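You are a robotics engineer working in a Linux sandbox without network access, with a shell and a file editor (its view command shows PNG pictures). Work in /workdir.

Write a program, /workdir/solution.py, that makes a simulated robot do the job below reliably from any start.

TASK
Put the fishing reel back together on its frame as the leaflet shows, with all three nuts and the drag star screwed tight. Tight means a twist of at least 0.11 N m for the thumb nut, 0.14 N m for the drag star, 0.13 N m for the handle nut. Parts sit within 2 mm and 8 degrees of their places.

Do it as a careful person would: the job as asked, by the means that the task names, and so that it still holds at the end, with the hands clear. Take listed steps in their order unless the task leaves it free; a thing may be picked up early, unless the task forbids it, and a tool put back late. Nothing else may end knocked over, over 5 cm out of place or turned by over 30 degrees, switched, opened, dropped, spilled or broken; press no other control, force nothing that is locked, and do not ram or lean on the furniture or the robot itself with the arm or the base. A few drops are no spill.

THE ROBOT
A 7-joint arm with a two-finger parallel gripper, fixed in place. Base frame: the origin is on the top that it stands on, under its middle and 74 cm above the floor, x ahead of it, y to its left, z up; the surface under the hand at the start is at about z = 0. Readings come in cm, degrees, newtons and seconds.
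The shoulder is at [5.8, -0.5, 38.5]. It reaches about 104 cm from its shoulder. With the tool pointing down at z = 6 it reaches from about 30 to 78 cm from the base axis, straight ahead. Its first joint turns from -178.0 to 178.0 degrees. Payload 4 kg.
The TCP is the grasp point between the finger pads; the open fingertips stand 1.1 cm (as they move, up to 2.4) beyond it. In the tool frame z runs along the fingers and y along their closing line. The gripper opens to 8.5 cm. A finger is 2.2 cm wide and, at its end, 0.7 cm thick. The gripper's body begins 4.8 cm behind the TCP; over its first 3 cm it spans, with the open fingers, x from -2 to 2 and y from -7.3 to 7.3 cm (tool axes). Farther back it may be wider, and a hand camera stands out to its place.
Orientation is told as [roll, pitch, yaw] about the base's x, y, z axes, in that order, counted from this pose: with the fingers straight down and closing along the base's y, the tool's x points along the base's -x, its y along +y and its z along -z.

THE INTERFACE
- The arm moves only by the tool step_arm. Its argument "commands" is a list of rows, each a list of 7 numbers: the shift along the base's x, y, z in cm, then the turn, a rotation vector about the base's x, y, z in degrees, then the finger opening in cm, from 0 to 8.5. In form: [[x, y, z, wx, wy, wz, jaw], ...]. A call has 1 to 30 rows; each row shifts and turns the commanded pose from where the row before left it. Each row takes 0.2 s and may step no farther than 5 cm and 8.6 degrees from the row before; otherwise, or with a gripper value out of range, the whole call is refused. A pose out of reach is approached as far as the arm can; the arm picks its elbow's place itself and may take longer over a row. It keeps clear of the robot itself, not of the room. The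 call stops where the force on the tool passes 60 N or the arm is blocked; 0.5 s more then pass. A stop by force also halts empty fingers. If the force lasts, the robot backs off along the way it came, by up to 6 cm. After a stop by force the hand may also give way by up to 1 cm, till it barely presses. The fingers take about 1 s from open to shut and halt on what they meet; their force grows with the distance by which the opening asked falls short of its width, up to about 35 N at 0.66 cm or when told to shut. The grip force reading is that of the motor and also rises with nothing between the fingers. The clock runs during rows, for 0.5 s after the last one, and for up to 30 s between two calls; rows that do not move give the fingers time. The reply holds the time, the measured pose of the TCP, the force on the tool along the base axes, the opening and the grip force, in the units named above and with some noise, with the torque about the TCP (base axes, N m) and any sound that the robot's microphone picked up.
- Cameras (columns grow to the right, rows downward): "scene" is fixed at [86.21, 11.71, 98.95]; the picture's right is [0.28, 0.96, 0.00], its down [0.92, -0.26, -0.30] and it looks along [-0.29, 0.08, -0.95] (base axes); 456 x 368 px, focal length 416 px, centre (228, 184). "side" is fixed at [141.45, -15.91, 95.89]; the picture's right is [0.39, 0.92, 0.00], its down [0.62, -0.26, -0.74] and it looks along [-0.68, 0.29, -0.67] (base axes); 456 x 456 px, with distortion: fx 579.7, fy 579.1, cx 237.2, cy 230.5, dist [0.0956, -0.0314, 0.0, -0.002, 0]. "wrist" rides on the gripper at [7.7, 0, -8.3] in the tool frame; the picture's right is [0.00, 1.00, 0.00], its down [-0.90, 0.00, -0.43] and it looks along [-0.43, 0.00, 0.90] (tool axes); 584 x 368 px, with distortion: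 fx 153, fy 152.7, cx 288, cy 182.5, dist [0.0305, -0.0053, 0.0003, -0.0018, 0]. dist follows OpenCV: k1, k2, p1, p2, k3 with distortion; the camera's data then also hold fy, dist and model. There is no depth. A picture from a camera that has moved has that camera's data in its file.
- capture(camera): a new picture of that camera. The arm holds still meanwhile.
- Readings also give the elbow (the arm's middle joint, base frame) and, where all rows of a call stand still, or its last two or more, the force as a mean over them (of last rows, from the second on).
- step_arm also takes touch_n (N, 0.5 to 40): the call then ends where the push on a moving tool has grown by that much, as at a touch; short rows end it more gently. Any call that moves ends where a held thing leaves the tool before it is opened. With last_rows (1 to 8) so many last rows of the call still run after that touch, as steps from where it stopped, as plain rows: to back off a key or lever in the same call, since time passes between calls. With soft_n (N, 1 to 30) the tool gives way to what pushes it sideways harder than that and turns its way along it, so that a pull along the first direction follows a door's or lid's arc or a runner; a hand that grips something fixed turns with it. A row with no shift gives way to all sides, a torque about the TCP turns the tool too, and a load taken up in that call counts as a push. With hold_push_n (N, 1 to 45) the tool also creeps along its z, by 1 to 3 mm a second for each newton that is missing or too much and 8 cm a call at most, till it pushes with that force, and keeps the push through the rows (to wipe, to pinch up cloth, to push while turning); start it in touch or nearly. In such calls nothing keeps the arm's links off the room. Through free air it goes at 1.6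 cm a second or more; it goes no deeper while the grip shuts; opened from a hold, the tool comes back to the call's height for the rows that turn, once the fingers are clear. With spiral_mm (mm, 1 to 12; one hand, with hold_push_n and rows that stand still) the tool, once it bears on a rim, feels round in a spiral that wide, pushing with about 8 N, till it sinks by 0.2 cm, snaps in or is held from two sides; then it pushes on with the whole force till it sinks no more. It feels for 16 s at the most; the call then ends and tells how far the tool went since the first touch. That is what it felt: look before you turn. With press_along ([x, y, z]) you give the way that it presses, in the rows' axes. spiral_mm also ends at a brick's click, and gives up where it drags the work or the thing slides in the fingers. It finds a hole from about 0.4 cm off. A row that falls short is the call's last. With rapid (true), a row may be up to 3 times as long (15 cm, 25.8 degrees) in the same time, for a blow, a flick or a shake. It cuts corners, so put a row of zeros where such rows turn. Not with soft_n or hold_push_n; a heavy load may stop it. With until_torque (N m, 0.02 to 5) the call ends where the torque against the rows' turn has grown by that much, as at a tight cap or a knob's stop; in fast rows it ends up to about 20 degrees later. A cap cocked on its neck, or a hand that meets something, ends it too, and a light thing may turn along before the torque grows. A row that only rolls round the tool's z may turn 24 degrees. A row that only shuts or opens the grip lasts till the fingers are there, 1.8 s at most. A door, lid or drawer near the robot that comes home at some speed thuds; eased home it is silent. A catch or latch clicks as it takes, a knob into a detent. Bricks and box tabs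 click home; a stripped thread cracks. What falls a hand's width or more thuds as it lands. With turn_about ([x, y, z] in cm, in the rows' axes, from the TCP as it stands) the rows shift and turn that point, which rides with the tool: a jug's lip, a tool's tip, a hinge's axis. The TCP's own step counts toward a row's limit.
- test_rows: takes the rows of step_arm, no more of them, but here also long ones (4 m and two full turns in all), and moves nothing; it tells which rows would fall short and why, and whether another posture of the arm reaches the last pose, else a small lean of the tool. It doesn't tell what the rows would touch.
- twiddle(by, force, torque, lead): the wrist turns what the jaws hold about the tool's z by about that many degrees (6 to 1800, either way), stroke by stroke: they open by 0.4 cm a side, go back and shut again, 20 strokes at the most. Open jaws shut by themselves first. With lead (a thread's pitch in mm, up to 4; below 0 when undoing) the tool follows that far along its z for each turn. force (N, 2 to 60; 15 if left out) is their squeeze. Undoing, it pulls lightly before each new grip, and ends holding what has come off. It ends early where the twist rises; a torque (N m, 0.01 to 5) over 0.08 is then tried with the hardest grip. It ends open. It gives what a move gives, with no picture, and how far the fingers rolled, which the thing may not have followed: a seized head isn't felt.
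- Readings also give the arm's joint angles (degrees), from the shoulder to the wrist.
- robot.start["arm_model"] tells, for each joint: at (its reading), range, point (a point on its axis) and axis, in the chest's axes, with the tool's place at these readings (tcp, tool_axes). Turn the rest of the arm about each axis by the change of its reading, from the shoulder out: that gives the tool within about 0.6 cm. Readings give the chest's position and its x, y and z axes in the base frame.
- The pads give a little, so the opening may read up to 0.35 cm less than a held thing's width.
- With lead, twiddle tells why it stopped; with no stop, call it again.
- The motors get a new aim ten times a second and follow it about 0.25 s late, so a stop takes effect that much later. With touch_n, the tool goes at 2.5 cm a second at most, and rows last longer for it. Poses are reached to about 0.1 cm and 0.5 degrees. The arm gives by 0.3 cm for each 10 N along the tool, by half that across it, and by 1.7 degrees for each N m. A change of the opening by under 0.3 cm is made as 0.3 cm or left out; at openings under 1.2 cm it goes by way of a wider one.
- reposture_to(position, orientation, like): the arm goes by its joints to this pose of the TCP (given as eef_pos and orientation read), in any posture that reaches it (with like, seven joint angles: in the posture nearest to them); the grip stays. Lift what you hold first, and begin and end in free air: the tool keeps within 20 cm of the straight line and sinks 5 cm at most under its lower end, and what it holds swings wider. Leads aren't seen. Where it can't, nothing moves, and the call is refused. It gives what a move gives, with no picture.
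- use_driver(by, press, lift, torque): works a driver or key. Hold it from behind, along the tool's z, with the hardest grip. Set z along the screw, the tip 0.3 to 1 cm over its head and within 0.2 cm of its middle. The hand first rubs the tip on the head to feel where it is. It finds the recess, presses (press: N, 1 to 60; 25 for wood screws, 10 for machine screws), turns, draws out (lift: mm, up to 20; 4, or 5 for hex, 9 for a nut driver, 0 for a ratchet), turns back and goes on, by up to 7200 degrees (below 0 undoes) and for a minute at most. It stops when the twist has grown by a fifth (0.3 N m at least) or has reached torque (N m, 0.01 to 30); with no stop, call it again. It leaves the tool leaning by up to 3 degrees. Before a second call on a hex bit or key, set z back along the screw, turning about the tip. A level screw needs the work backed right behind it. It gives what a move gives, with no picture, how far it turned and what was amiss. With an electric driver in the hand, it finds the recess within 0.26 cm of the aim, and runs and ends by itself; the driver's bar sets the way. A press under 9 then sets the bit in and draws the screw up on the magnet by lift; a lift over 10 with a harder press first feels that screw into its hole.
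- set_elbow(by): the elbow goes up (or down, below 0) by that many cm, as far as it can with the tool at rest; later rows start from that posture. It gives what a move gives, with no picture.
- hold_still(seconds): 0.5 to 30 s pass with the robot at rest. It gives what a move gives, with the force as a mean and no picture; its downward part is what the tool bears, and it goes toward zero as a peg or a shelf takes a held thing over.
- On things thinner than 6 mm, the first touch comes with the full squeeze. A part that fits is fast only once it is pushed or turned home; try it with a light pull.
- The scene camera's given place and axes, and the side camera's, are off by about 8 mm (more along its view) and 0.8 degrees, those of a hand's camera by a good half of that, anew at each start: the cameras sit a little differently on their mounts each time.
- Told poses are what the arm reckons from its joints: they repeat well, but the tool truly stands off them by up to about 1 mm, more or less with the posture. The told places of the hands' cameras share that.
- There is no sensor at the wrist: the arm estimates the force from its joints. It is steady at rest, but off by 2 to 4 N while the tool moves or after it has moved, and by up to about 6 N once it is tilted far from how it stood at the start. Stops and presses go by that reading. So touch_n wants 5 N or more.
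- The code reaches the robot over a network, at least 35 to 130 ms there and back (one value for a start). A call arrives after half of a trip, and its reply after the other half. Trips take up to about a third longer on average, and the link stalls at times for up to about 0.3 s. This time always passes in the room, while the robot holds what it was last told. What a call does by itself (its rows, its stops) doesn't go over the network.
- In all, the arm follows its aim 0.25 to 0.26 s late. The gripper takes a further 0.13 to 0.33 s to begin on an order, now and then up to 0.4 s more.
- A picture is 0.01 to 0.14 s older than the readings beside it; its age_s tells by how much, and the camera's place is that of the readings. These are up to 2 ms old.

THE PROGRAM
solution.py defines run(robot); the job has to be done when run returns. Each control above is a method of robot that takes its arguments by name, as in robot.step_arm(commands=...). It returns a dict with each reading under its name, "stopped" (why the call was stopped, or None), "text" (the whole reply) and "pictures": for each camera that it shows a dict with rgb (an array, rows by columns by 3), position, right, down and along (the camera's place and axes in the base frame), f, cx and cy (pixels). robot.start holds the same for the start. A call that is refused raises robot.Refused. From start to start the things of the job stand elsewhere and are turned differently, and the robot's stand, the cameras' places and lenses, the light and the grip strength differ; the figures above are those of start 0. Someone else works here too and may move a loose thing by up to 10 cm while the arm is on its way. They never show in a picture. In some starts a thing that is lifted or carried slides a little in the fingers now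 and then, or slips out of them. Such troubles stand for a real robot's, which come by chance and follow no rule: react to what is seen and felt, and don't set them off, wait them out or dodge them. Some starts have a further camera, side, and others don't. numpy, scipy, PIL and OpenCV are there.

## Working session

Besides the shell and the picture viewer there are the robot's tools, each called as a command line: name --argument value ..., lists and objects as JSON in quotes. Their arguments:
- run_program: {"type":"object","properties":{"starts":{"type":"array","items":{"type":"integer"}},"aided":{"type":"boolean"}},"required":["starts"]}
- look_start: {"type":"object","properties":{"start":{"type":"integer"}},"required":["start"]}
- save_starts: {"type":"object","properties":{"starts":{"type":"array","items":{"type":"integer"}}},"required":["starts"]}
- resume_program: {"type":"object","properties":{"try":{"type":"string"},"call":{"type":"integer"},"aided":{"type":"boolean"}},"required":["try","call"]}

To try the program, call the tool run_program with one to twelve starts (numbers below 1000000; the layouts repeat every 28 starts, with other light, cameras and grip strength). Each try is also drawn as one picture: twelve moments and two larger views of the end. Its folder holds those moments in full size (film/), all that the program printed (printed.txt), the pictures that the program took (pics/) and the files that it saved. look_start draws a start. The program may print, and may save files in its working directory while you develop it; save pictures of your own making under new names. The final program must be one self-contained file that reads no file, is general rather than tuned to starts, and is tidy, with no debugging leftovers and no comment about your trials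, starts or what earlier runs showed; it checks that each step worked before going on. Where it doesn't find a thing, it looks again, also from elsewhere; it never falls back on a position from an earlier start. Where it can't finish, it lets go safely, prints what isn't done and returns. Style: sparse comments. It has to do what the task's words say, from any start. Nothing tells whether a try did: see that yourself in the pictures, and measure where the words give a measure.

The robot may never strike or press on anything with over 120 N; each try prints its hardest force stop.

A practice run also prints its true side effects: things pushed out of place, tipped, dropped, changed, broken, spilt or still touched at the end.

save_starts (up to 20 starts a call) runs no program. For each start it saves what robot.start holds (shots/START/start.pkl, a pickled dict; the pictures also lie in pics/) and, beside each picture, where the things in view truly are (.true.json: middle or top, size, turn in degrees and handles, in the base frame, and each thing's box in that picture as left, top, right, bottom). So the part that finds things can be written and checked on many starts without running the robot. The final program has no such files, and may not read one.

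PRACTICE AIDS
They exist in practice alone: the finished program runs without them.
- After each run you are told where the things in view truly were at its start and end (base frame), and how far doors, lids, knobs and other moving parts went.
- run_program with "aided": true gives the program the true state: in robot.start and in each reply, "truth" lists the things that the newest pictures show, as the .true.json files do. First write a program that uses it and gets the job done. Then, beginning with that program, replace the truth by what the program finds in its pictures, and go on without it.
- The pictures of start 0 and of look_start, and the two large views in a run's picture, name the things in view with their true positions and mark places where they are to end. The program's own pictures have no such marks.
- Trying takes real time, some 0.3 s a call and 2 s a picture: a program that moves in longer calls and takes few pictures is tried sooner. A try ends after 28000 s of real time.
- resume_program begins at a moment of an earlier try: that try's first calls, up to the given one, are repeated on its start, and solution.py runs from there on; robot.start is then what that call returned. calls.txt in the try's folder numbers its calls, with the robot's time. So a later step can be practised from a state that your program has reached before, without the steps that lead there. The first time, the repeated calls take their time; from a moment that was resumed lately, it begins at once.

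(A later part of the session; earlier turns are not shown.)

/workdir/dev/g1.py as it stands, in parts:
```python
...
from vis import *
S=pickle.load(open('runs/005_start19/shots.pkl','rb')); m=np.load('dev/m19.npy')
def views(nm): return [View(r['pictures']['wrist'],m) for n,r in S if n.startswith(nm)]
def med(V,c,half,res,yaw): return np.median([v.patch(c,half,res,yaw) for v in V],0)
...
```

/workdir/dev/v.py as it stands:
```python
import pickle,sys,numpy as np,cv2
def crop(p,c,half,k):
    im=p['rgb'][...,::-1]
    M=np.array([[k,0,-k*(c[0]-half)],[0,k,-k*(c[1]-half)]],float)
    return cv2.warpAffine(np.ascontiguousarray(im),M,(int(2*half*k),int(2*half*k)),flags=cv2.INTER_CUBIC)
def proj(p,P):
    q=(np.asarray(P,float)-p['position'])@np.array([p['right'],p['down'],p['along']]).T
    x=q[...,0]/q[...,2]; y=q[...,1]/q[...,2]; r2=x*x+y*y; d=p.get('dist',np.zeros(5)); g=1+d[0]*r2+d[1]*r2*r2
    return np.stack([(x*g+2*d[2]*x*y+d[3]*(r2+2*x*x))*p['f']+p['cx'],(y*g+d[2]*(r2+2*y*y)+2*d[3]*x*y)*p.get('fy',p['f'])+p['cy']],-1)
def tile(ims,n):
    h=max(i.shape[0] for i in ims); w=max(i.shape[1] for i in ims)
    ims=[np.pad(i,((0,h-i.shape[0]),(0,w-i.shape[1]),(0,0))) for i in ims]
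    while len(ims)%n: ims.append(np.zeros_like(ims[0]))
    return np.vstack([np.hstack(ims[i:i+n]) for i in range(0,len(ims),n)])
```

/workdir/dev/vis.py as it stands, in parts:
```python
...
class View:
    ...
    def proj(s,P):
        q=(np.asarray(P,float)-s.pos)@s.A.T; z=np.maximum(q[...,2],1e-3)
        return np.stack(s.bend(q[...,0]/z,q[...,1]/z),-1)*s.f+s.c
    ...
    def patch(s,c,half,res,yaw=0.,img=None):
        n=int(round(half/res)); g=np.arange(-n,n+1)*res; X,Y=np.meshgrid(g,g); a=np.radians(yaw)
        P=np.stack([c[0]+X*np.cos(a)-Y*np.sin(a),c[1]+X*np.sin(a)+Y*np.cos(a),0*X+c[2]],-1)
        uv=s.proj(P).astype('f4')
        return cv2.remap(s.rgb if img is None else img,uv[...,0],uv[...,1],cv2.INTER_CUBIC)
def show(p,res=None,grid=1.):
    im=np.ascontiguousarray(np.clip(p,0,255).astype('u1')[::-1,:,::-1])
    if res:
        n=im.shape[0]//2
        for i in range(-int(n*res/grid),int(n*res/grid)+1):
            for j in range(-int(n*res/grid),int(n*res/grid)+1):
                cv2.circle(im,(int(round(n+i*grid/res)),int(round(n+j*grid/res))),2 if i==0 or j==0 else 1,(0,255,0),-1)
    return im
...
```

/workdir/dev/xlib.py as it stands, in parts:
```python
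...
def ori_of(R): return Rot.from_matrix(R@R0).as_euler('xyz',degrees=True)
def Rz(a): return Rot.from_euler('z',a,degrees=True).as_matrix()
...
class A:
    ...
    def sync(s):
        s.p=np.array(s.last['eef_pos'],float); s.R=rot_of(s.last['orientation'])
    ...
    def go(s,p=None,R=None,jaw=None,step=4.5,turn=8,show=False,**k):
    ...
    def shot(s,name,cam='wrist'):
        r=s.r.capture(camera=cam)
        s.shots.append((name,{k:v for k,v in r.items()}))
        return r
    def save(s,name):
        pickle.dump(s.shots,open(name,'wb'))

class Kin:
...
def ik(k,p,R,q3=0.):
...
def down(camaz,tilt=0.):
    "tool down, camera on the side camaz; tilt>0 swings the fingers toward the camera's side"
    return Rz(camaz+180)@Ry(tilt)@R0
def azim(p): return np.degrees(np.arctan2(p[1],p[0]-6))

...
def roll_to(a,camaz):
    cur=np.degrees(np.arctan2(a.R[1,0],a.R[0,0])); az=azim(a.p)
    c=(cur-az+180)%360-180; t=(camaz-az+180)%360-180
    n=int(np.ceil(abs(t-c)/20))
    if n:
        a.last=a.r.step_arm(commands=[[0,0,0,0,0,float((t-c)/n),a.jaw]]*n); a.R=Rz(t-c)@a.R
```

View /workdir/pics/m.png

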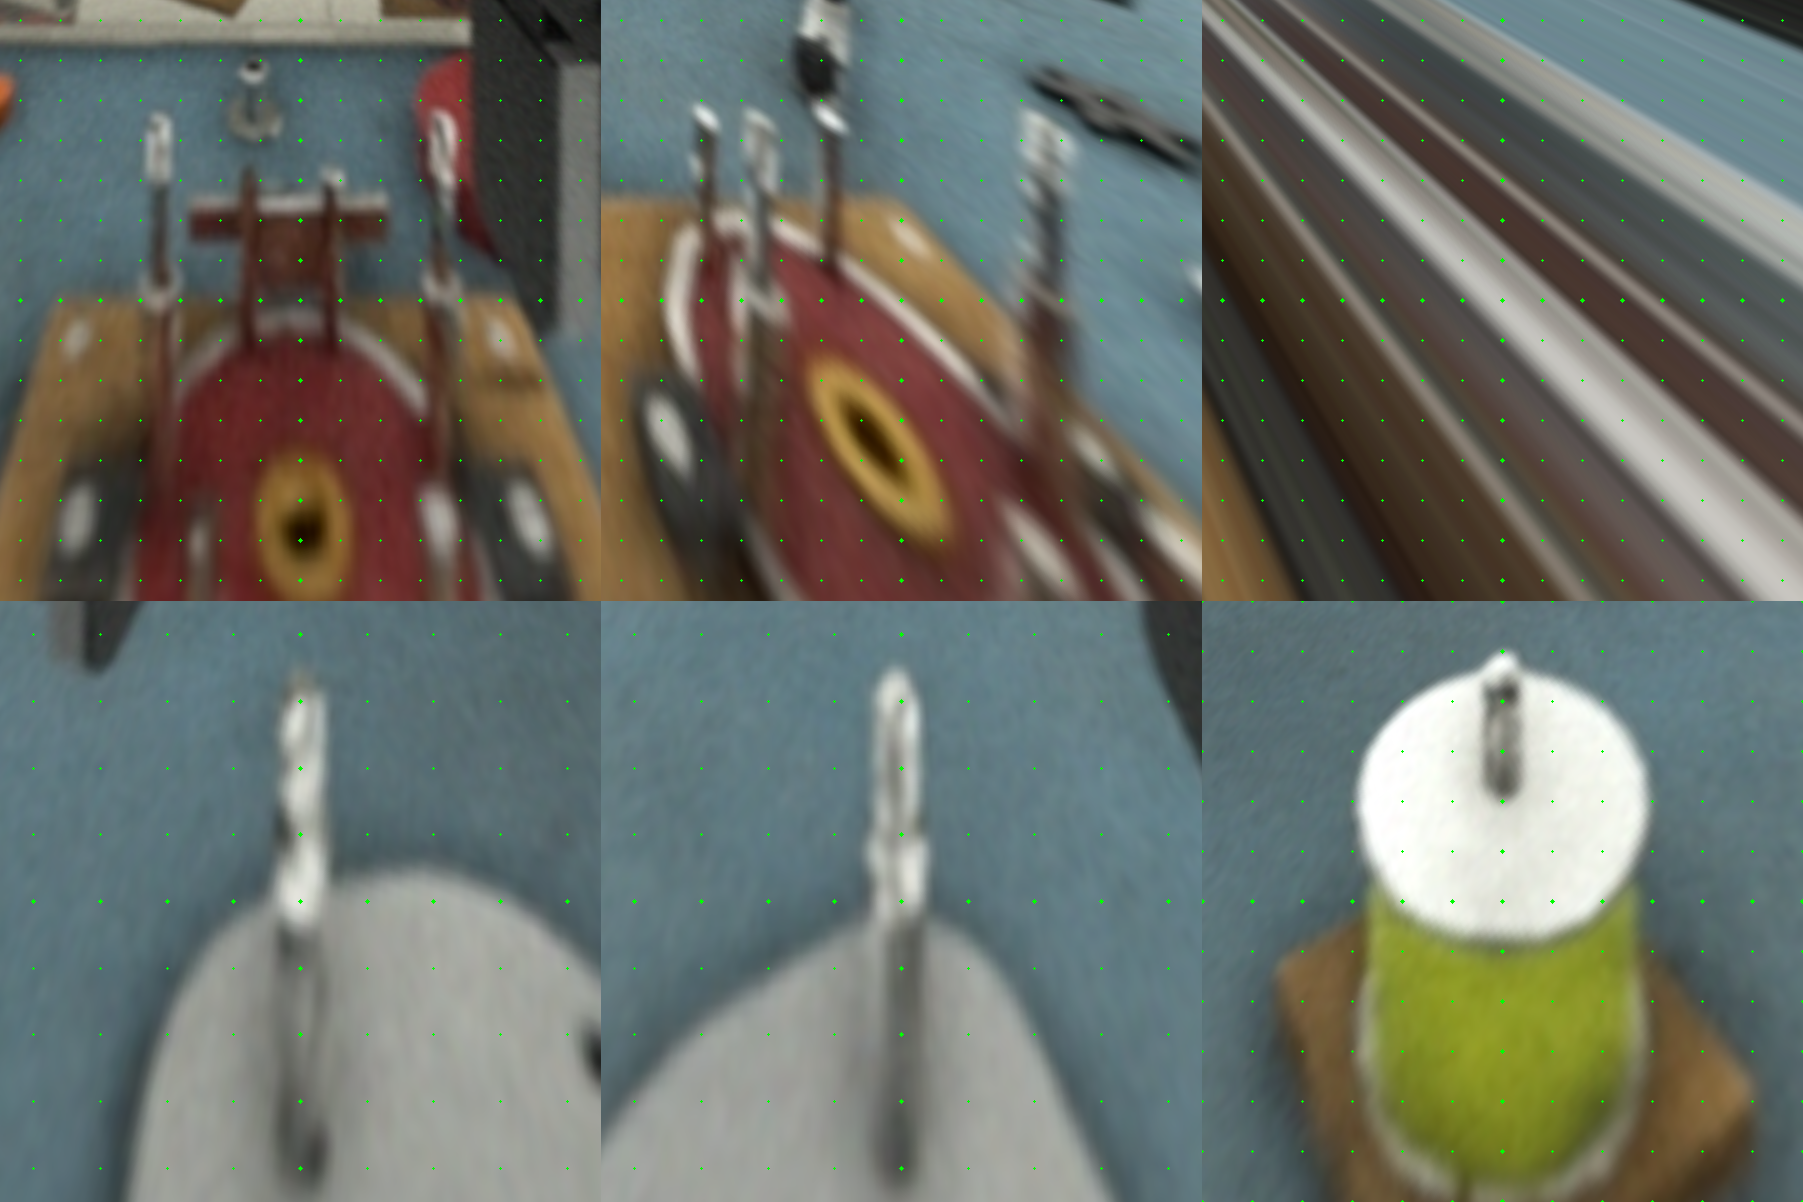

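```bash
cd /workdir; python3 - <<'EOF'
import sys; sys.path.insert(0,'dev')
from vis import *
ims=[]
for i,c in [(1,'scene'),(26,'scene'),(24,'scene'),(3,'wrist')]:
    s=pickle.load(open(f'shots/{i}/start.pkl','rb')); v=View(s['pictures'][c])
    ims.append(show(v.patch([5,5,10],28,.125),.125,5))
for i in (26,24,6,25):
    s=pickle.load(open(f'shots/{i}/start.pkl','rb')); v=View(s['pictures']['side'])
    from v import crop
    ims.append(crop(s['pictures']['side'],v.proj([8,3,8]),90,2.5)); print(v.pos)
cv2.imwrite('pics/m.png',tile(ims,4))
EOF
```

```text
[56.59 80.15 68.29]
[  8.52 -45.    70.98]
[ 39.91  78.04 126.25]
[125.83 -52.1  110.35]
```

View /workdir/pics/m.png

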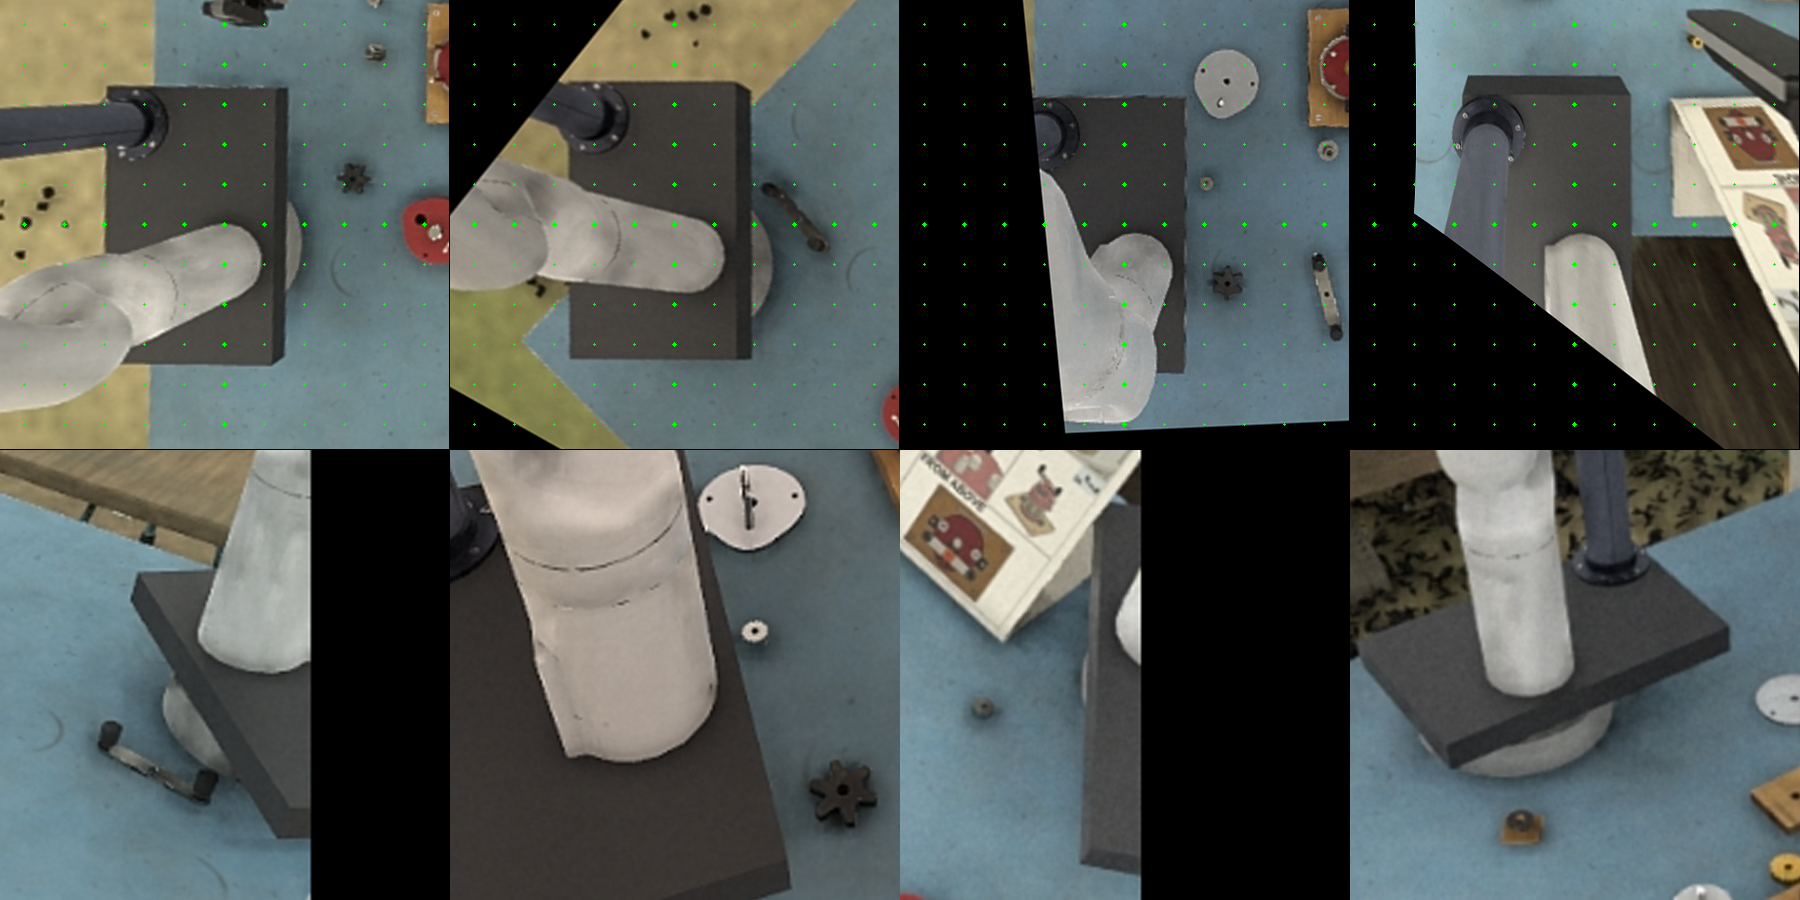

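```bash
cd /workdir; cat >> dev/xlib.py <<'EOF'

def tip(w): return 1.1+np.sqrt(5.75**2-(w/2-.55)**2)-4.4
def brief(r):
    t=[l for l in r['text'].split('\n') if not l.startswith(('t:','eef_pos','orientation','force','wrist_torque','gripper_w','grip_force','joint','elbow','chest'))]
    return f"t{r.get('t')} p{r.get('eef_pos')} o{r.get('orientation')} F{r.get('force')} T{r.get('wrist_torque')} w{r.get('gripper_width')} g{r.get('grip_force')} {t}"
def swing(a,k,p,R):
    p=np.array(p,float); q,e=ik(k,p,R)
    a.last=a.r.reposture_to(position=list(map(float,p)),orientation=list(map(float,ori_of(R))),like=list(map(float,q)))
    a.p=p; a.R=R
def jaw(a,w):
    a.jaw=w; a.last=a.r.step_arm(commands=[[0,0,0,0,0,0,float(w)]]); return a.last
def best_cam(p,close_dir):
    "camera azimuth for a closing direction, nearest to outward"
    c=close_dir+90; az=azim(p)
    return c if abs((c-az+180)%360-180)<=90 else c+180
def loc(c,yaw,p):
    a=np.radians(yaw); return np.array([c[0]+p[0]*np.cos(a)-p[1]*np.sin(a),c[1]+p[0]*np.sin(a)+p[1]*np.cos(a)])
EOF
cat > solution.py <<'EOF'
import sys; sys.path.insert(0,'/workdir/dev')
from xlib import *
LOG=open('log.txt','w')
def log(*a): print(*a,file=LOG,flush=True)
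def run(robot):
    a=A(robot); k=Kin(robot.start)
    T={}
    for t in robot.start['truth']: T[t['name']+('2' if t['name'] in T else '')]=t
    F=np.array([39.95,34.0])
    def tr(r,n):
        return [(t['centre'],t['foot_top_z'],t['yaw'],t['tilt']) for t in r['truth'] if t['name']==n.strip('2')]
    def pick(n,xy,w,ztip,cam,tilt=0):
        R=down(cam,tilt); pad=np.r_[xy,ztip+1.1*abs(np.sin(np.radians(tilt)))]
        p=pad-R[:,2]*tip(w)
        if tilt: p=p+R[:,0]*.8*np.sign(tilt)
        swing(a,k,[p[0],p[1],26],R); jaw(a,min(8.5,w+1.2))
        a.go(p+[0,0,4],R); a.shot(n+':pre'); a.go(p,R,step=1); log(n,'down',brief(a.last))
        jaw(a,0); log(n,'grip',brief(a.last))
        a.go(p+[0,0,2],step=1); r=a.shot(n+':held'); log(n,'lift',brief(a.last),tr(r,n))
        a.go([p[0],p[1],26])
        return p-np.r_[xy,0]
    def put(n,xy,off,z0,z1,R,w,rel=True):
        p=np.r_[xy,0]+off
        swing(a,k,[p[0],p[1],26],R); a.go(p+[0,0,z0+.6],R); r=a.shot(n+':over'); log(n,'over',brief(a.last),tr(r,n))
        a.go(p+[0,0,z1-.5],R,step=.4,touch_n=8); log(n,'touch foot',round(a.last['eef_pos'][2]-off[2],2),brief(a.last))
        for i in range(2):
            if a.last['eef_pos'][2]-off[2]>z1+.45:
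                a.last=robot.step_arm(commands=[[0,0,0,0,0,0,0]]*3,hold_push_n=10,spiral_mm=4,press_along=[0,0,-1]); a.sync(); log(n,'spiral foot',round(a.last['eef_pos'][2]-off[2],2),brief(a.last))
                if a.last['eef_pos'][2]-off[2]>z1+.45:
                    a.go([a.p[0],a.p[1],off[2]+z1-.5],step=.4,touch_n=8); log(n,'touch foot',round(a.last['eef_pos'][2]-off[2],2),brief(a.last))
        r=a.shot(n+':in'); log(n,'in',tr(r,n))
        if rel:
            jaw(a,w+.8); a.go([a.p[0],a.p[1],26]); r=a.shot(n+':done'); log(n,'done',tr(r,n))
    try:
        a.go([a.p[0],a.p[1]-5,30])
        n='line spool'; c=T[n]['centre'][:2]; off=pick(n,c,.7,6.5,60); off[2]-=.5; put(n,F,off,9,2.4,down(0),.7)
        n='bridge plate'; t=T[n]; c=loc(t['centre'],t['yaw'],(0,-2.4)); off=pick(n,c,.7,1.2,t['yaw']); put(n,F+[0,-2.8],off,12.5,8.2,down(0),.7)
        n='pinion'; off=pick(n,T[n]['centre'][:2],1.6,.2,0); put(n,F,off,10.5,8.6,down(90),1.6)
        n='main gear'; off=pick(n,T[n]['centre'][:2],3.6,.2,0); put(n,F+[0,-2.8],off,15.5,8.6,down(90),3.6)
    finally:
        a.save('shots.pkl')
EOF
```

```text
(no output)
```

run_program --starts '[19]' --aided true

```text
start 19: the program crashed; ended at 29 s after 19 calls; force stops 0; side effects: none; picture: runs/007_start19/film.png
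truly, at the start (base frame, cm): line spool middle [20.0, 34.0, 4.6], turned 12.0 degrees; bridge plate middle [2.6, 42.6, 3.7], turned 116.0 degrees; pinion middle [30.6, 29.3, 0.7], turned 97.0 degrees; main gear middle [34.5, 21.5, 0.5], turned -74.0 degrees; drag washer middle [17.4, 18.0, 1.7], turned -37.0 degrees; drag sleeve middle [39.0, 49.0, 1.4], turned -22.0 degrees; side cover middle [51.3, 46.3, 1.9], turned 163.0 degrees; paddle handle middle [53.8, 19.9, 1.6], turned 141.0 degrees; thumb nut middle [42.5, 42.7, 0.8], turned 83.0 degrees; thumb nut middle [57.0, 30.9, 0.8], turned 56.0 degrees; drag star middle [64.7, 23.9, 0.5], turned 161.0 degrees; handle nut middle [25.2, 49.0, 0.9], turned -29.0 degrees; spool block middle [20.0, 34.0, 0.7], turned 12.0 degrees; leaflet middle [40.0, 63.9, 13.3], turned 0.0 degrees; washer peg middle [17.4, 18.0, 1.1], turned -37.0 degrees
truly, at the end (base frame, cm): line spool middle [40.0, 34.0, 6.6], turned -47.0 degrees; bridge plate middle [2.6, 42.6, 3.7], turned 116.0 degrees; pinion middle [30.6, 29.3, 0.7], turned 97.0 degrees; main gear middle [34.5, 21.5, 0.5], turned -74.0 degrees; drag washer middle [17.4, 18.0, 1.7], turned -37.0 degrees; drag sleeve middle [39.0, 49.0, 1.4], turned -22.0 degrees; side cover middle [51.3, 46.3, 1.9], turned 163.0 degrees; paddle handle middle [53.8, 19.9, 1.6], turned 141.0 degrees; thumb nut middle [42.5, 42.7, 0.8], turned 83.0 degrees; thumb nut middle [57.0, 30.9, 0.8], turned 56.0 degrees; drag star middle [64.7, 23.9, 0.5], turned 161.0 degrees; handle nut middle [25.2, 49.0, 0.9], turned -29.0 degrees; spool block middle [20.0, 34.0, 0.7], turned 12.0 degrees; leaflet middle [40.0, 63.9, 13.3], turned 0.0 degrees; washer peg middle [17.4, 18.0, 1.1],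 turned -37.0 degrees
GO [39.95       34.         10.34652069] [  0.   0. 180.] {'touch_n': 8} 
 t: 25.0
eef_pos: [39.96, 34.02, 11.13]
orientation: [0.0, 0.3, 180.0]
force: [0.8, 1.1, 3.0]
wrist_torque: [-0.1, -0.04, 0.0]
gripper_width: 0.78
grip_force: 35.0
joint angles: [45.1, 45.6, 0.2, 99.7, 0.1, 34.6, -45.1]
elbow: [27.62, 20.89, 67.9]
joints allow a turn about the tool's z of: [180.0, -270.0]
chest position: [-0.01, -0.01, 38.47]
chest axes: [[1.0, 0.0, 0.0], [0.0, 1.0, 0.0], [0.0, 0.0, 1.0]]
stopped in row 20: the force on the tool changed by as much as was asked; the commanded pose now lies on the row's line, as far along as the tool got
Traceback (most recent call last):
  File "solution.py", line 37, in run
    n='bridge plate'; t=T[n]; c=loc(t['centre'],t['yaw'],(0,-2.4)); off=pick(n,c,.7,1.2,t['yaw']); put(n,F+[0,-2.8],off,12.5,8.2,down(0),.7)
                                                                        ~~~~^^^^^^^^^^^^^^^^^^^^^
  File "solution.py", line 16, in pick
    swing(a,k,[p[0],p[1],26],R); jaw(a,min(8.5,w+1.2))
    ~~~~~^^^^^^^^^^^^^^^^^^^^^^
  File "/workdir/dev/xlib.py", line 87, in swing
    a.last=a.r.reposture_to(position=list(map(float,p)),orientation=list(map(float,ori_of(R))),like=list(map(float,q)))
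           ~~~~~~~~~~~~~~~~^^^^^^^^^^^^^^^^^^^^^^^^^^^^^^^^^^^^^^^^^^^^^^^^^^^^^^^^^^^^^^^^^^^^^^^^^^^^^^^^^^^^^^^^^^^^
Refused: it found no way there; nothing moved
```

```bash
cd /workdir; d=$(ls -d runs/* | tail -1); cat $d/log.txt | cut -c1-330
```

```text
line spool down t12.9 p[19.99, 33.92, 8.88] o[-0.2, -0.1, -119.8] F[0.3, -0.5, 0.3] T[0.06, 0.04, 0.02] w1.85 g0.0 []
line spool grip t14.1 p[19.97, 33.96, 8.91] o[-0.2, -0.1, -119.8] F[0.2, -0.7, 0.3] T[0.1, 0.08, -0.02] w0.78 g34.6 ['mean force: [0.25, -0.75, 0.28]']
line spool lift t15.0 p[19.97, 33.98, 10.96] o[-0.2, -0.1, -119.8] F[-0.8, -2.4, -2.8] T[0.44, -0.08, -0.02] w0.78 g34.9 [] [([19.9, 34.1, 6.6], [2.5, 10.6], 12.0, 0)]
line spool over t20.3 p[39.98, 34.02, 18.08] o[0.0, 0.3, -180.0] F[-0.3, -0.9, -0.7] T[0.33, -0.17, 0.02] w0.78 g35.0 [] [([40.0, 34.0, 13.7], [9.6, 17.8], -48.0, 0)]
line spool touch foot 2.68 t25.0 p[39.96, 34.02, 11.13] o[0.0, 0.3, 180.0] F[0.8, 1.1, 3.0] T[-0.1, -0.04, 0.0] w0.78 g35.0 ["stopped in row 20: the force on the tool changed by as much as was asked; the commanded pose now lies on the row's line, as far along as the tool got"]
line spool in [([40.0, 34.0, 6.6], [2.5, 10.6], -47.0, 0)]
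line spool done [([40.0, 34.0, 6.6], [2.5, 10.6], -47.0, 0)]
```

```bash
cd /workdir; python3 - <<'EOF'
import sys; sys.path.insert(0,'dev')
from xlib import *
s=pickle.load(open(f'shots/19/start.pkl','rb')); k=Kin(s)
c=loc([2.6,42.6],116,(0,-2.4)); print(c, ik(k,np.r_[c,26],down(116)), ori_of(down(116)))
EOF
cat runs/007_start19/calls.txt | tail -5
```

```text
[ 4.75710571 43.65209075] (array([ 9.14450480e+01,  2.65082645e+01,  0.00000000e+00,  1.01079157e+02,
       -9.99817789e-04,  5.24077118e+01,  2.45605271e+01]), np.float64(9.595585778524662e-11)) [  0.   0. -64.]
14 25.0 s step_arm
15 25.1 s capture
16 26.6 s step_arm
17 28.7 s step_arm
18 28.8 s capture
```

```bash
cd /workdir; cp solution.py dev/exp_asm.py; cat > solution.py <<'EOF'
import sys; sys.path.insert(0,'/workdir/dev')
from xlib import *
LOG=open('log.txt','w')
def log(*a): print(*a,file=LOG,flush=True)
def run(robot):
    a=A(robot); k=Kin(robot.start)
    def J(s): log(f'{s:14}',a.last['t'],a.last['joint angles'],a.last['elbow'],a.last['eef_pos'],brief(a.last).split(' g')[-1])
    def sw(r,az,z,rel,tilt=0):
        p=[6+r*np.cos(np.radians(az)),r*np.sin(np.radians(az)),z]
        try: swing(a,k,p,down(az+rel,tilt)); J(f'sw {r} {az} {z} {rel} {tilt}')
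        except robot.Refused as e: log('refused',r,az,z,rel,tilt,e)
    for az in (50,60,70,80,85,90,95,100,110,45): sw(44,az,34,0)
    for az in (80,90,45): sw(44,az,26,20)
    for rel in (60,120,60,0,-60,-120,-60,0):
        roll_to(a,45+rel); J(f'roll{rel}'); a.last=robot.set_elbow(by=20); J('elbow')
    sw(44,45,26,0)
    for az in (55,65,75,85,95,100):
        a.go([6+44*np.cos(np.radians(az)),44*np.sin(np.radians(az)),26],down(az)); J(f'arc{az}')
    a.last=robot.set_elbow(by=20); J('elbow')
    sw(44,100,26,30); sw(44,95,26,0); sw(44,45,30,0)
    sw(70,10,26,0); sw(85,10,20,0,35); sw(96,10,12,0,58); sw(96,10,6,0,58); sw(60,10,26,0); sw(30,10,26,0); sw(25,10,22,0,-20); sw(15,10,20,0,-40); sw(15,10,6,0,-40); sw(12,40,4,0,-40); sw(40,10,26,0)
    for i in range(8):
        d=[.03,.03,.03,-.03,-.05,-.1,.05,.1][i]
        a.go(a.p+[d,0,0]); log(a.p.round(2),a.last['eef_pos'],a.last['orientation'])
EOF
```

```text
(no output)
```

run_program --starts '[19]'

```text
start 19: the program ran to its end; ended at 86 s after 59 calls; force stops 0; side effects: none; picture: runs/008_start19/film.png
truly, at the start (base frame, cm): line spool middle [20.0, 34.0, 4.6], turned 12.0 degrees; bridge plate middle [2.6, 42.6, 3.7], turned 116.0 degrees; pinion middle [30.6, 29.3, 0.7], turned 97.0 degrees; main gear middle [34.5, 21.5, 0.5], turned -74.0 degrees; drag washer middle [17.4, 18.0, 1.7], turned -37.0 degrees; drag sleeve middle [39.0, 49.0, 1.4], turned -22.0 degrees; side cover middle [51.3, 46.3, 1.9], turned 163.0 degrees; paddle handle middle [53.8, 19.9, 1.6], turned 141.0 degrees; thumb nut middle [42.5, 42.7, 0.8], turned 83.0 degrees; thumb nut middle [57.0, 30.9, 0.8], turned 56.0 degrees; drag star middle [64.7, 23.9, 0.5], turned 161.0 degrees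; handle nut middle [25.2, 49.0, 0.9], turned -29.0 degrees; spool block middle [20.0, 34.0, 0.7], turned 12.0 degrees; leaflet middle [40.0, 63.9, 13.3], turned 0.0 degrees; washer peg middle [17.4, 18.0, 1.1], turned -37.0 degrees
truly, at the end (base frame, cm): line spool middle [20.0, 34.0, 4.6], turned 12.0 degrees; bridge plate middle [2.6, 42.6, 3.7], turned 116.0 degrees; pinion middle [30.6, 29.3, 0.7], turned 97.0 degrees; main gear middle [34.5, 21.5, 0.5], turned -74.0 degrees; drag washer middle [17.4, 18.0, 1.7], turned -37.0 degrees; drag sleeve middle [39.0, 49.0, 1.4], turned -22.0 degrees; side cover middle [51.3, 46.3, 1.9], turned 163.0 degrees; paddle handle middle [53.8, 19.9, 1.6], turned 141.0 degrees; thumb nut middle [42.5, 42.7, 0.8], turned 83.0 degrees; thumb nut middle [57.0, 30.9, 0.8], turned 56.0 degrees; drag star middle [64.7, 23.9, 0.5], turned 161.0 degrees; handle nut middle [25.2, 49.0, 0.9], turned -29.0 degrees; washer peg middle [17.4, 18.0, 1.1], turned -37.0 degrees; spool block middle [20.0, 34.0, 0.7], turned 12.0 degrees
```

```bash
cd /workdir; d=$(ls -d runs/* | tail -1); cat $d/log.txt | cut -c1-230
```

```text
sw 44 50 34 0 0 6.7 [49.9, 21.2, 0.3, 92.7, -0.3, 66.0, 0.7] [16.18, 11.3, 77.69] [34.25, 33.72, 34.03] 0.0 []
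sw 44 60 34 0 0 8.0 [58.8, 21.4, -1.6, 92.4, 0.8, 66.3, -0.8] [14.41, 12.89, 77.69] [27.94, 38.14, 33.99] 0.2 []
sw 44 70 34 0 0 9.2 [68.7, 21.4, -1.7, 92.5, 0.7, 66.2, -0.4] [12.09, 14.08, 77.72] [21.03, 41.36, 33.96] 0.1 []
sw 44 80 34 0 0 10.4 [78.3, 21.4, -2.2, 92.4, 0.8, 66.3, -0.8] [9.6, 14.92, 77.7] [13.61, 43.33, 34.06] 0.1 []
sw 44 85 34 0 0 11.4 [83.5, 21.4, -2.1, 92.6, 1.2, 66.0, -1.2] [8.29, 15.1, 77.71] [9.84, 43.82, 33.95] 0.1 []
refused 44 90 34 0 0 it found no way there; nothing moved
refused 44 95 34 0 0 it found no way there; nothing moved
refused 44 100 34 0 0 it found no way there; nothing moved
refused 44 110 34 0 0 it found no way there; nothing moved
sw 44 45 34 0 0 14.3 [44.0, 21.1, -1.1, 92.9, 0.3, 65.8, 0.0] [17.29, 10.1, 77.69] [37.08, 31.06, 33.96] 0.0 []
sw 44 80 26 20 0 16.6 [78.7, 27.1, -1.7, 100.3, 1.0, 52.9, 19.4] [10.29, 18.71, 76.02] [13.58, 43.3, 25.95] 0.1 []
refused 44 90 26 20 0 it found no way there; nothing moved
sw 44 45 26 20 0 19.2 [44.2, 27.1, -0.8, 100.1, 0.5, 53.0, 19.7] [20.11, 13.01, 75.9] [37.17, 31.11, 25.99] 0.1 []
roll60         20.2 [23.7, 30.5, -31.1, 99.9, 18.8, 54.5, 42.8] [25.62, 7.91, 74.92] [37.13, 31.1, 25.98] 0.0 []
elbow          21.4 [30.4, 28.6, -20.8, 100.1, 12.2, 53.3, 48.8] [23.51, 9.6, 75.5] [37.12, 31.11, 25.97] 0.1 ['out of reach, approached as far as the arm can: row 1']
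roll120        22.8 [6.5, 43.2, -63.9, 99.1, 42.4, 65.5, 81.7] [34.29, 2.29, 69.61] [37.16, 31.06, 26.0] 0.0 []
elbow          24.7 [25.7, 29.9, -27.8, 99.8, 16.5, 54.2, 105.0] [24.9, 8.41, 75.09] [37.16, 31.1, 26.0] 0.1 ['out of reach, approached as far as the arm can: row 1']
roll60         26.1 [57.0, 27.2, 17.3, 100.9, -9.7, 53.3, 69.3] [16.99, 15.89, 75.81] [37.1, 31.16, 26.04] 0.1 []
elbow          27.0 [56.7, 27.2, 17.1, 100.9, -9.7, 53.3, 69.5] [17.1, 15.87, 75.77] [37.14, 31.12, 26.03] 0.1 ['out of reach, approached as far as the arm can: row 1']
roll0          28.3 [83.9, 37.9, 61.8, 101.9, -37.2, 63.5, 35.2] [9.6, 26.01, 71.31] [37.08, 31.13, 26.01] 0.0 []
elbow          30.7 [54.7, 27.1, 14.1, 100.8, -7.9, 53.2, 7.6] [17.6, 15.4, 75.9] [37.14, 31.09, 25.98] 0.0 ['out of reach, approached as far as the arm can: row 1']
roll-60        32.0 [82.2, 36.2, 58.0, 101.9, -34.7, 61.9, -27.2] [10.31, 24.91, 72.1] [37.05, 31.18, 26.03] 0.0 []
elbow          34.0 [58.7, 27.4, 19.8, 101.0, -11.2, 53.6, -49.2] [16.7, 16.37, 75.7] [37.12, 31.14, 26.0] 0.1 ['out of reach, approached as far as the arm can: row 1']
roll-120       35.5 [79.8, 34.1, 53.1, 102.1, -31.2, 59.6, -90.2] [11.02, 23.51, 73.0] [37.07, 31.1, 26.01] 0.1 []
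elbow          37.2 [62.7, 27.8, 25.6, 101.3, -14.3, 53.9, -106.1] [15.62, 17.4, 75.61] [37.1, 31.14, 26.05] 0.1 ['out of reach, approached as far as the arm can: row 1']
roll-60        38.7 [31.4, 28.5, -19.4, 100.0, 11.5, 53.5, -70.2] [23.3, 9.91, 75.58] [37.11, 31.11, 25.97] 0.1 []
elbow          39.5 [31.5, 28.4, -19.3, 100.0, 11.3, 53.5, -70.4] [23.2, 9.89, 75.6] [37.09, 31.13, 26.01] 0.0 ['out of reach, approached as far as the arm can: row 1']
roll0          41.0 [18.6, 32.8, -39.8, 99.7, 24.9, 56.5, -22.7] [27.51, 6.49, 74.09] [37.09, 31.13, 25.99] 0.0 []
elbow          42.5 [30.6, 28.6, -20.8, 100.1, 12.4, 53.4, -11.6] [23.51, 9.7, 75.51] [37.07, 31.15, 25.98] 0.0 ['out of reach, approached as far as the arm can: row 1']
sw 44 45 26 0 0 44.2 [45.2, 26.8, 0.4, 100.7, -0.2, 52.4, 0.2] [19.72, 13.1, 76.11] [37.04, 31.11, 25.96] 0.0 []
arc55          45.2 [52.7, 26.8, -3.2, 100.6, 2.0, 52.4, -1.8] [17.91, 14.8, 76.01] [31.22, 36.06, 26.02] 0.1 []
arc65          46.2 [60.1, 27.1, -6.9, 100.5, 4.0, 52.5, -3.6] [16.01, 16.29, 76.0] [24.58, 39.87, 25.99] 0.0 []
arc75          47.2 [67.6, 27.4, -10.5, 100.4, 6.2, 52.7, -5.6] [13.81, 17.6, 75.9] [17.33, 42.46, 25.98] 0.0 []
arc85          48.1 [75.3, 27.9, -13.9, 100.0, 8.3, 53.2, -7.8] [11.52, 18.82, 75.7] [9.81, 43.89, 25.99] 0.1 []
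arc95          49.1 [84.1, 28.1, -15.6, 100.1, 9.2, 53.2, -8.4] [8.61, 19.5, 75.7] [2.14, 43.8, 25.93] 0.1 []
arc100         50.0 [87.7, 28.3, -17.4, 100.0, 10.1, 53.3, -9.3] [7.3, 19.7, 75.59] [-1.65, 43.33, 25.98] 0.0 []
elbow          50.8 [87.7, 28.3, -17.4, 100.0, 10.1, 53.3, -9.3] [7.3, 19.7, 75.59] [-1.67, 43.33, 25.97] 0.0 ['out of reach, approached as far as the arm can: row 1']
refused 44 100 26 30 0 it found no way there; nothing moved
refused 44 95 26 0 0 it found no way there; nothing moved
sw 44 45 30 0 0 53.7 [44.0, 23.9, -0.8, 96.6, 0.1, 59.6, 0.2] [18.59, 11.4, 77.01] [37.12, 31.11, 30.05] 0.0 []
sw 70 10 26 0 0 58.0 [10.3, 66.8, 2.8, 19.7, -2.6, 93.6, 1.0] [44.2, 6.39, 54.99] [74.98, 12.14, 25.98] 0.0 []
sw 85 10 20 0 35 61.8 [10.1, 64.4, 0.1, 46.5, 0.4, 34.2, -0.4] [43.5, 6.09, 56.61] [89.73, 14.79, 20.03] 0.1 []
sw 96 10 12 0 58 64.0 [9.7, 84.1, -0.6, 33.1, 0.1, 5.0, 0.6] [47.3, 6.49, 42.81] [100.52, 16.67, 11.95] 0.0 []
sw 96 10 6 0 58 65.2 [9.7, 91.5, -0.7, 26.9, 0.1, 3.6, 0.8] [47.61, 6.59, 37.41] [100.5, 16.66, 5.97] 0.0 []
sw 60 10 26 0 0 69.3 [9.3, 46.0, -1.1, 64.0, 0.7, 69.7, -0.3] [35.89, 4.4, 67.7] [65.03, 10.4, 26.06] 0.0 []
sw 30 10 26 0 0 72.8 [9.0, 11.4, -0.6, 125.0, 0.0, 43.6, 0.3] [14.3, 0.8, 79.69] [35.52, 5.18, 25.98] 0.1 []
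sw 25 10 22 0 -20 74.2 [9.4, 24.5, -0.4, 120.4, 0.2, 55.2, 0.0] [23.29, 2.31, 76.81] [30.58, 4.32, 22.0] 0.1 []
sw 15 10 20 0 -40 75.4 [9.5, 34.5, -0.4, 125.0, 0.2, 60.4, -0.1] [29.59, 3.4, 73.18] [20.75, 2.65, 19.96] 0.1 []
sw 15 10 6 0 -40 77.3 [9.7, 57.4, -0.1, 123.6, 0.2, 38.9, -0.1] [41.01, 5.4, 61.19] [20.77, 2.66, 6.01] 0.1 []
refused 12 40 4 0 -40 it found no way there; nothing moved
sw 40 10 26 0 0 79.8 [9.3, 22.6, -0.7, 107.8, 0.3, 49.7, -0.3] [21.99, 2.13, 77.31] [45.42, 6.99, 26.02] 0.1 []
[45.42  6.95 26.  ] [45.37, 6.98, 25.98] [0.0, -0.2, -170.1]
[45.45  6.95 26.  ] [45.37, 6.97, 25.98] [0.0, -0.2, -170.1]
[45.48  6.95 26.  ] [45.51, 6.89, 25.94] [0.0, -0.2, -170.2]
[45.45  6.95 26.  ] [45.51, 6.9, 25.95] [0.0, -0.2, -170.1]
[45.4   6.95 26.  ] [45.38, 7.01, 25.97] [0.0, -0.2, -170.1]
[45.3   6.95 26.  ] [45.29, 6.99, 25.96] [0.0, -0.2, -170.1]
[45.35  6.95 26.  ] [45.29, 6.99, 25.96] [0.0, -0.2, -170.1]
[45.45  6.95 26.  ] [45.45, 6.9, 25.95] [0.0, -0.2, -170.1]
```

```bash
cd /workdir; cat >> dev/xlib.py <<'EOF'

_swing=swing
def swing(a,k,p,R):
    p=np.array(p,float)
    try: _swing(a,k,p,R)
    except a.r.Refused:
        r0,r1=np.hypot(a.p[0]-6,a.p[1]),np.hypot(p[0]-6,p[1]); a0,a1=azim(a.p),azim(p); z0=a.p[2]
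        L0,L1=Rz(-a0)@a.R,Rz(-a1)@R; w=Rot.from_matrix(L1@L0.T).as_rotvec()
        n=int(max(abs(a1-a0)/15,np.degrees(np.linalg.norm(w))/40,1))
        for i in range(1,n+1):
            f=i/n; az=a0+f*(a1-a0); r=r0+f*(r1-r0)
            a.go([6+r*np.cos(np.radians(az)),r*np.sin(np.radians(az)),z0+f*(p[2]-z0)],Rz(az)@Rot.from_rotvec(w*f).as_matrix()@L0)
        a.last=a.r.set_elbow(by=20)
A_go=A.go
def _go(s,*a,**k):
    import io,contextlib
    with contextlib.redirect_stdout(io.StringIO()): return A_go(s,*a,**k)
A.go=_go
EOF
python3 - <<'EOF'
s=open('/workdir/dev/exp_asm.py').read()
s=s.replace("2.4,down(0),.7)","2.5,down(0),.7)")
s=s.replace("    finally:","""        n='drag washer'; c=T[n]['centre'][:2]; az=azim(c); off=pick(n,c,2.8,.9,az,-25); R=down(90,-25); off=Rz(90-az)@off; off[2]-=1.5; put(n,F+[0,-2.8],off,15.5,9.6,R,2.8)
        n='drag sleeve'; off=pick(n,T[n]['centre'][:2],1.2,.8,0); put(n,F+[0,-2.8],off,15.5,9.9,down(90),1.2)
        n='side cover'; t=T[n]; c=loc(t['centre'],t['yaw'],(0,.4)); off=pick(n,c,1.7,2.6,t['yaw']-180); put(n,F,off,15.5-2.,8.6,down(180),1.7)
    finally:""")
s=s.replace("a.go(p+[0,0,z0+.6],R)","a.go(p+[0,0,z0+.6+2*(n=='side cover')],R)")
open('/workdir/solution.py','w').write(s)
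EOF
```

```text
(no output)
```

run_program --starts '[19]' --aided true

```text
start 19: the program ran to its end; ended at 300 s after 137 calls; force stops 0; side effects: none; picture: runs/009_start19/film.png
truly, at the start (base frame, cm): line spool middle [20.0, 34.0, 4.6], turned 12.0 degrees; bridge plate middle [2.6, 42.6, 3.7], turned 116.0 degrees; pinion middle [30.6, 29.3, 0.7], turned 97.0 degrees; main gear middle [34.5, 21.5, 0.5], turned -74.0 degrees; drag washer middle [17.4, 18.0, 1.7], turned -37.0 degrees; drag sleeve middle [39.0, 49.0, 1.4], turned -22.0 degrees; side cover middle [51.3, 46.3, 1.9], turned 163.0 degrees; paddle handle middle [53.8, 19.9, 1.6], turned 141.0 degrees; thumb nut middle [42.5, 42.7, 0.8], turned 83.0 degrees; thumb nut middle [57.0, 30.9, 0.8], turned 56.0 degrees; drag star middle [64.7, 23.9, 0.5], turned 161.0 degrees; handle nut middle [25.2, 49.0, 0.9], turned -29.0 degrees; spool block middle [20.0, 34.0, 0.7], turned 12.0 degrees; leaflet middle [40.0, 63.9, 13.3], turned 0.0 degrees; washer peg middle [17.4, 18.0, 1.1], turned -37.0 degrees
truly, at the end (base frame, cm): line spool middle [40.0, 34.0, 6.6], turned -48.0 degrees; bridge plate middle [40.0, 33.5, 12.1], turned 0.0 degrees; pinion middle [40.0, 34.0, 9.6], turned -177.0 degrees; main gear middle [40.0, 31.2, 9.4], turned 17.0 degrees; drag washer middle [40.0, 31.3, 10.1], turned 0.0 degrees; drag sleeve middle [40.0, 31.3, 11.6], turned 72.0 degrees; side cover middle [40.0, 33.5, 10.8], turned 0.0 degrees; paddle handle middle [53.8, 19.9, 1.6], turned 141.0 degrees; thumb nut middle [42.5, 42.7, 0.8], turned 83.0 degrees; thumb nut middle [57.0, 30.9, 0.8], turned 56.0 degrees; drag star middle [64.7, 23.9, 0.5], turned 161.0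 degrees; handle nut middle [25.2, 49.0, 0.9], turned -29.0 degrees; spool block middle [20.0, 34.0, 0.7], turned 12.0 degrees; leaflet middle [40.0, 63.9, 13.3], turned 0.0 degrees; washer peg middle [17.4, 18.0, 1.1], turned -37.0 degrees
```

```bash
cd /workdir; d=$(ls -d runs/* | tail -1); sed "s/the force on the tool changed.*got/TOUCH/; s/\['mean force[^]]*\]'//" $d/log.txt | grep -v " down \| in " | cut -c1-330
```

```text
line spool grip t14.1 p[19.99, 33.97, 8.96] o[-0.1, 0.0, -119.9] F[-0.4, -0.6, 0.0] T[0.14, -0.11, -0.07] w0.78 g34.6 ]
line spool lift t15.1 p[20.02, 33.95, 10.95] o[-0.2, 0.0, -119.9] F[-1.6, -2.6, -2.8] T[0.45, -0.22, -0.01] w0.78 g34.9 [] [([20.0, 34.1, 6.6], [2.5, 10.6], 12.0, 0)]
line spool over t20.1 p[40.01, 34.04, 18.02] o[-0.1, -0.1, 180.0] F[-0.2, -1.1, -0.5] T[0.27, -0.21, -0.05] w0.78 g34.2 [] [([40.0, 34.1, 13.6], [9.6, 17.7], -48.0, 0)]
line spool done [([40.0, 34.0, 6.6], [2.5, 10.6], -48.0, 0)]
bridge plate grip t40.0 p[4.7, 43.67, 3.64] o[0.1, 0.0, -64.0] F[-0.6, -2.1, 1.2] T[0.4, -0.16, 0.02] w0.81 g35.0 ]
bridge plate lift t41.0 p[4.74, 43.66, 5.65] o[0.1, 0.0, -64.1] F[-1.0, -0.2, -1.9] T[0.1, -0.1, -0.08] w0.81 g34.4 [] [([2.6, 42.6, 5.7], [2.0, 9.4], 116.0, 0)]
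bridge plate over t47.7 p[39.91, 31.22, 16.74] o[-0.1, 0.2, -179.9] F[-0.8, -0.4, -0.5] T[0.12, -0.13, 0.07] w0.81 g34.9 [] [([39.8, 33.6, 16.8], [13.1, 20.4], 0.0, 0)]
bridge plate done [([40.0, 33.6, 12.1], [8.4, 15.7], 1.0, 0)]
pinion grip t65.5 p[30.55, 29.29, 2.65] o[0.2, 0.2, 179.9] F[0.0, -2.8, 0.6] T[0.5, -0.16, 0.08] w1.55 g35.0 ]
pinion lift t66.5 p[30.55, 29.29, 4.68] o[0.2, 0.2, 179.9] F[0.4, -1.1, 1.0] T[0.35, -0.09, -0.17] w1.55 g35.1 [] [([30.6, 29.3, 2.7], [2.0, 3.4], 97.0, 0)]
pinion over t75.0 p[40.0, 34.01, 13.78] o[0.1, -0.1, -90.0] F[-1.7, -2.1, 1.2] T[0.22, -0.31, 0.02] w1.52 g35.0 [] [([39.9, 34.1, 11.7], [11.0, 12.4], -173.0, 0)]
pinion done [([40.0, 34.1, 9.6], [8.9, 10.3], -172.0, 0)]
main gear grip t91.9 p[34.49, 21.5, 2.48] o[-0.1, 0.0, -179.9] F[-1.2, -1.3, 0.8] T[0.27, -0.07, 0.03] w3.44 g35.0 ]
main gear lift t92.9 p[34.5, 21.47, 4.55] o[-0.1, 0.0, -179.9] F[-0.7, -0.5, -1.0] T[0.16, -0.24, -0.03] w3.44 g34.8 [] [([34.5, 21.5, 2.6], [2.1, 3.1], -74.0, 0)]
main gear over t100.7 p[39.97, 31.22, 18.59] o[0.0, 0.3, -90.1] F[-1.5, -1.3, 0.1] T[0.12, -0.25, 0.11] w3.4 g34.8 [] [([39.9, 31.2, 16.3], [15.8, 16.8], 17.0, 0)]
main gear spiral foot 9.09 t122.8 p[39.85, 31.29, 11.6] o[0.3, 0.0, -89.8] F[-1.6, -1.0, 8.6] T[0.1, -0.29, -0.02] w3.37 g34.6 , 'the tool went since the first touch: [-0.12, 0.1, -0.07]']
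main gear spiral foot 9.01 t141.0 p[39.86, 31.29, 11.52] o[0.1, 0.7, -91.3] F[10.4, -9.5, 7.7] T[0.24, -0.27, -0.09] w3.37 g35.1 , 'the tool went since the first touch: [0.0, 0.05, -0.07]']
main gear done [([39.8, 31.3, 9.4], [8.9, 9.9], 17.0, 0)]
drag washer grip t152.8 p[17.56, 18.25, 3.83] o[-0.2, -25.1, -122.2] F[-0.4, 1.5, 0.0] T[-0.04, 0.01, 0.23] w2.81 g35.1 ]
drag washer lift t154.0 p[17.56, 18.25, 5.92] o[-0.2, -25.1, -122.2] F[1.4, 0.5, 1.4] T[0.05, 0.14, 0.03] w2.81 g25.6 [] [([17.4, 18.0, 3.7], [3.6, 3.9], -37.0, 0)]
drag washer over t159.3 p[39.96, 31.48, 18.41] o[0.2, -25.0, -90.2] F[2.2, 0.2, 0.9] T[0.12, 0.27, -0.02] w2.81 g34.8 [] [([39.9, 31.2, 16.2], [16.1, 16.4], -5.0, 0)]
drag washer spiral foot 10.14 t180.8 p[39.9, 31.63, 12.51] o[0.1, -25.1, -90.4] F[2.3, -0.6, 7.6] T[-0.07, 0.37, -0.02] w2.81 g34.7 , 'the tool went since the first touch: [-0.09, 0.15, 0.01]']
drag washer done [([40.0, 31.2, 10.1], [9.9, 10.2], -6.0, 0)]
drag sleeve grip t204.6 p[39.0, 49.01, 3.24] o[0.0, 0.1, -179.8] F[0.7, -0.5, 1.8] T[0.12, 0.12, 0.06] w1.29 g35.0 ]
drag sleeve lift t205.6 p[39.02, 49.01, 5.21] o[0.0, 0.1, -179.8] F[-0.6, -0.3, 0.5] T[0.13, -0.27, 0.02] w1.29 g35.4 [] [([39.1, 49.0, 3.4], [2.0, 4.8], -22.0, 0)]
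drag sleeve over t214.4 p[39.9, 31.29, 19.32] o[0.1, 0.2, -90.1] F[-0.4, -1.2, -0.8] T[0.17, -0.11, -0.1] w1.29 g34.9 [] [([39.9, 31.4, 17.2], [15.8, 18.6], 67.0, 0)]
drag sleeve spiral foot 10.42 t245.0 p[39.81, 31.12, 13.67] o[0.9, 1.7, -90.9] F[3.0, -3.2, 8.1] T[0.07, 0.17, -0.15] w1.29 g34.9 , 'the tool went since the first touch: [-0.17, 0.16, -0.02]']
drag sleeve done [([39.8, 31.3, 11.6], [10.2, 13.0], 67.0, 0)]
side cover grip t260.4 p[51.17, 45.93, 5.02] o[-0.1, -0.1, 163.0] F[1.0, -0.1, 0.1] T[0.1, 0.26, 0.09] w1.81 g34.8 ]
side cover lift t261.4 p[51.2, 45.9, 7.03] o[-0.2, -0.1, 163.0] F[0.7, -1.1, -0.5] T[0.28, 0.0, -0.17] w1.81 g34.5 [] [([51.3, 46.3, 3.8], [2.0, 5.7], 163.0, 0)]
side cover over t274.8 p[39.97, 33.99, 21.15] o[0.1, 0.0, -0.1] F[1.2, -1.2, -0.3] T[0.19, 0.25, -0.02] w1.81 g35.1 [] [([39.9, 33.6, 18.0], [16.1, 19.9], 0.0, 0)]
side cover spiral foot 8.99 t296.7 p[40.08, 33.99, 14.03] o[-0.8, 0.0, 1.8] F[-1.3, -2.3, 8.4] T[0.21, -0.15, -0.12] w1.81 g34.6 , 'the tool went since the first touch: [0.09, -0.05, -0.18]']
side cover done [([40.0, 33.5, 10.8], [8.9, 12.6], 0.0, 0)]
```

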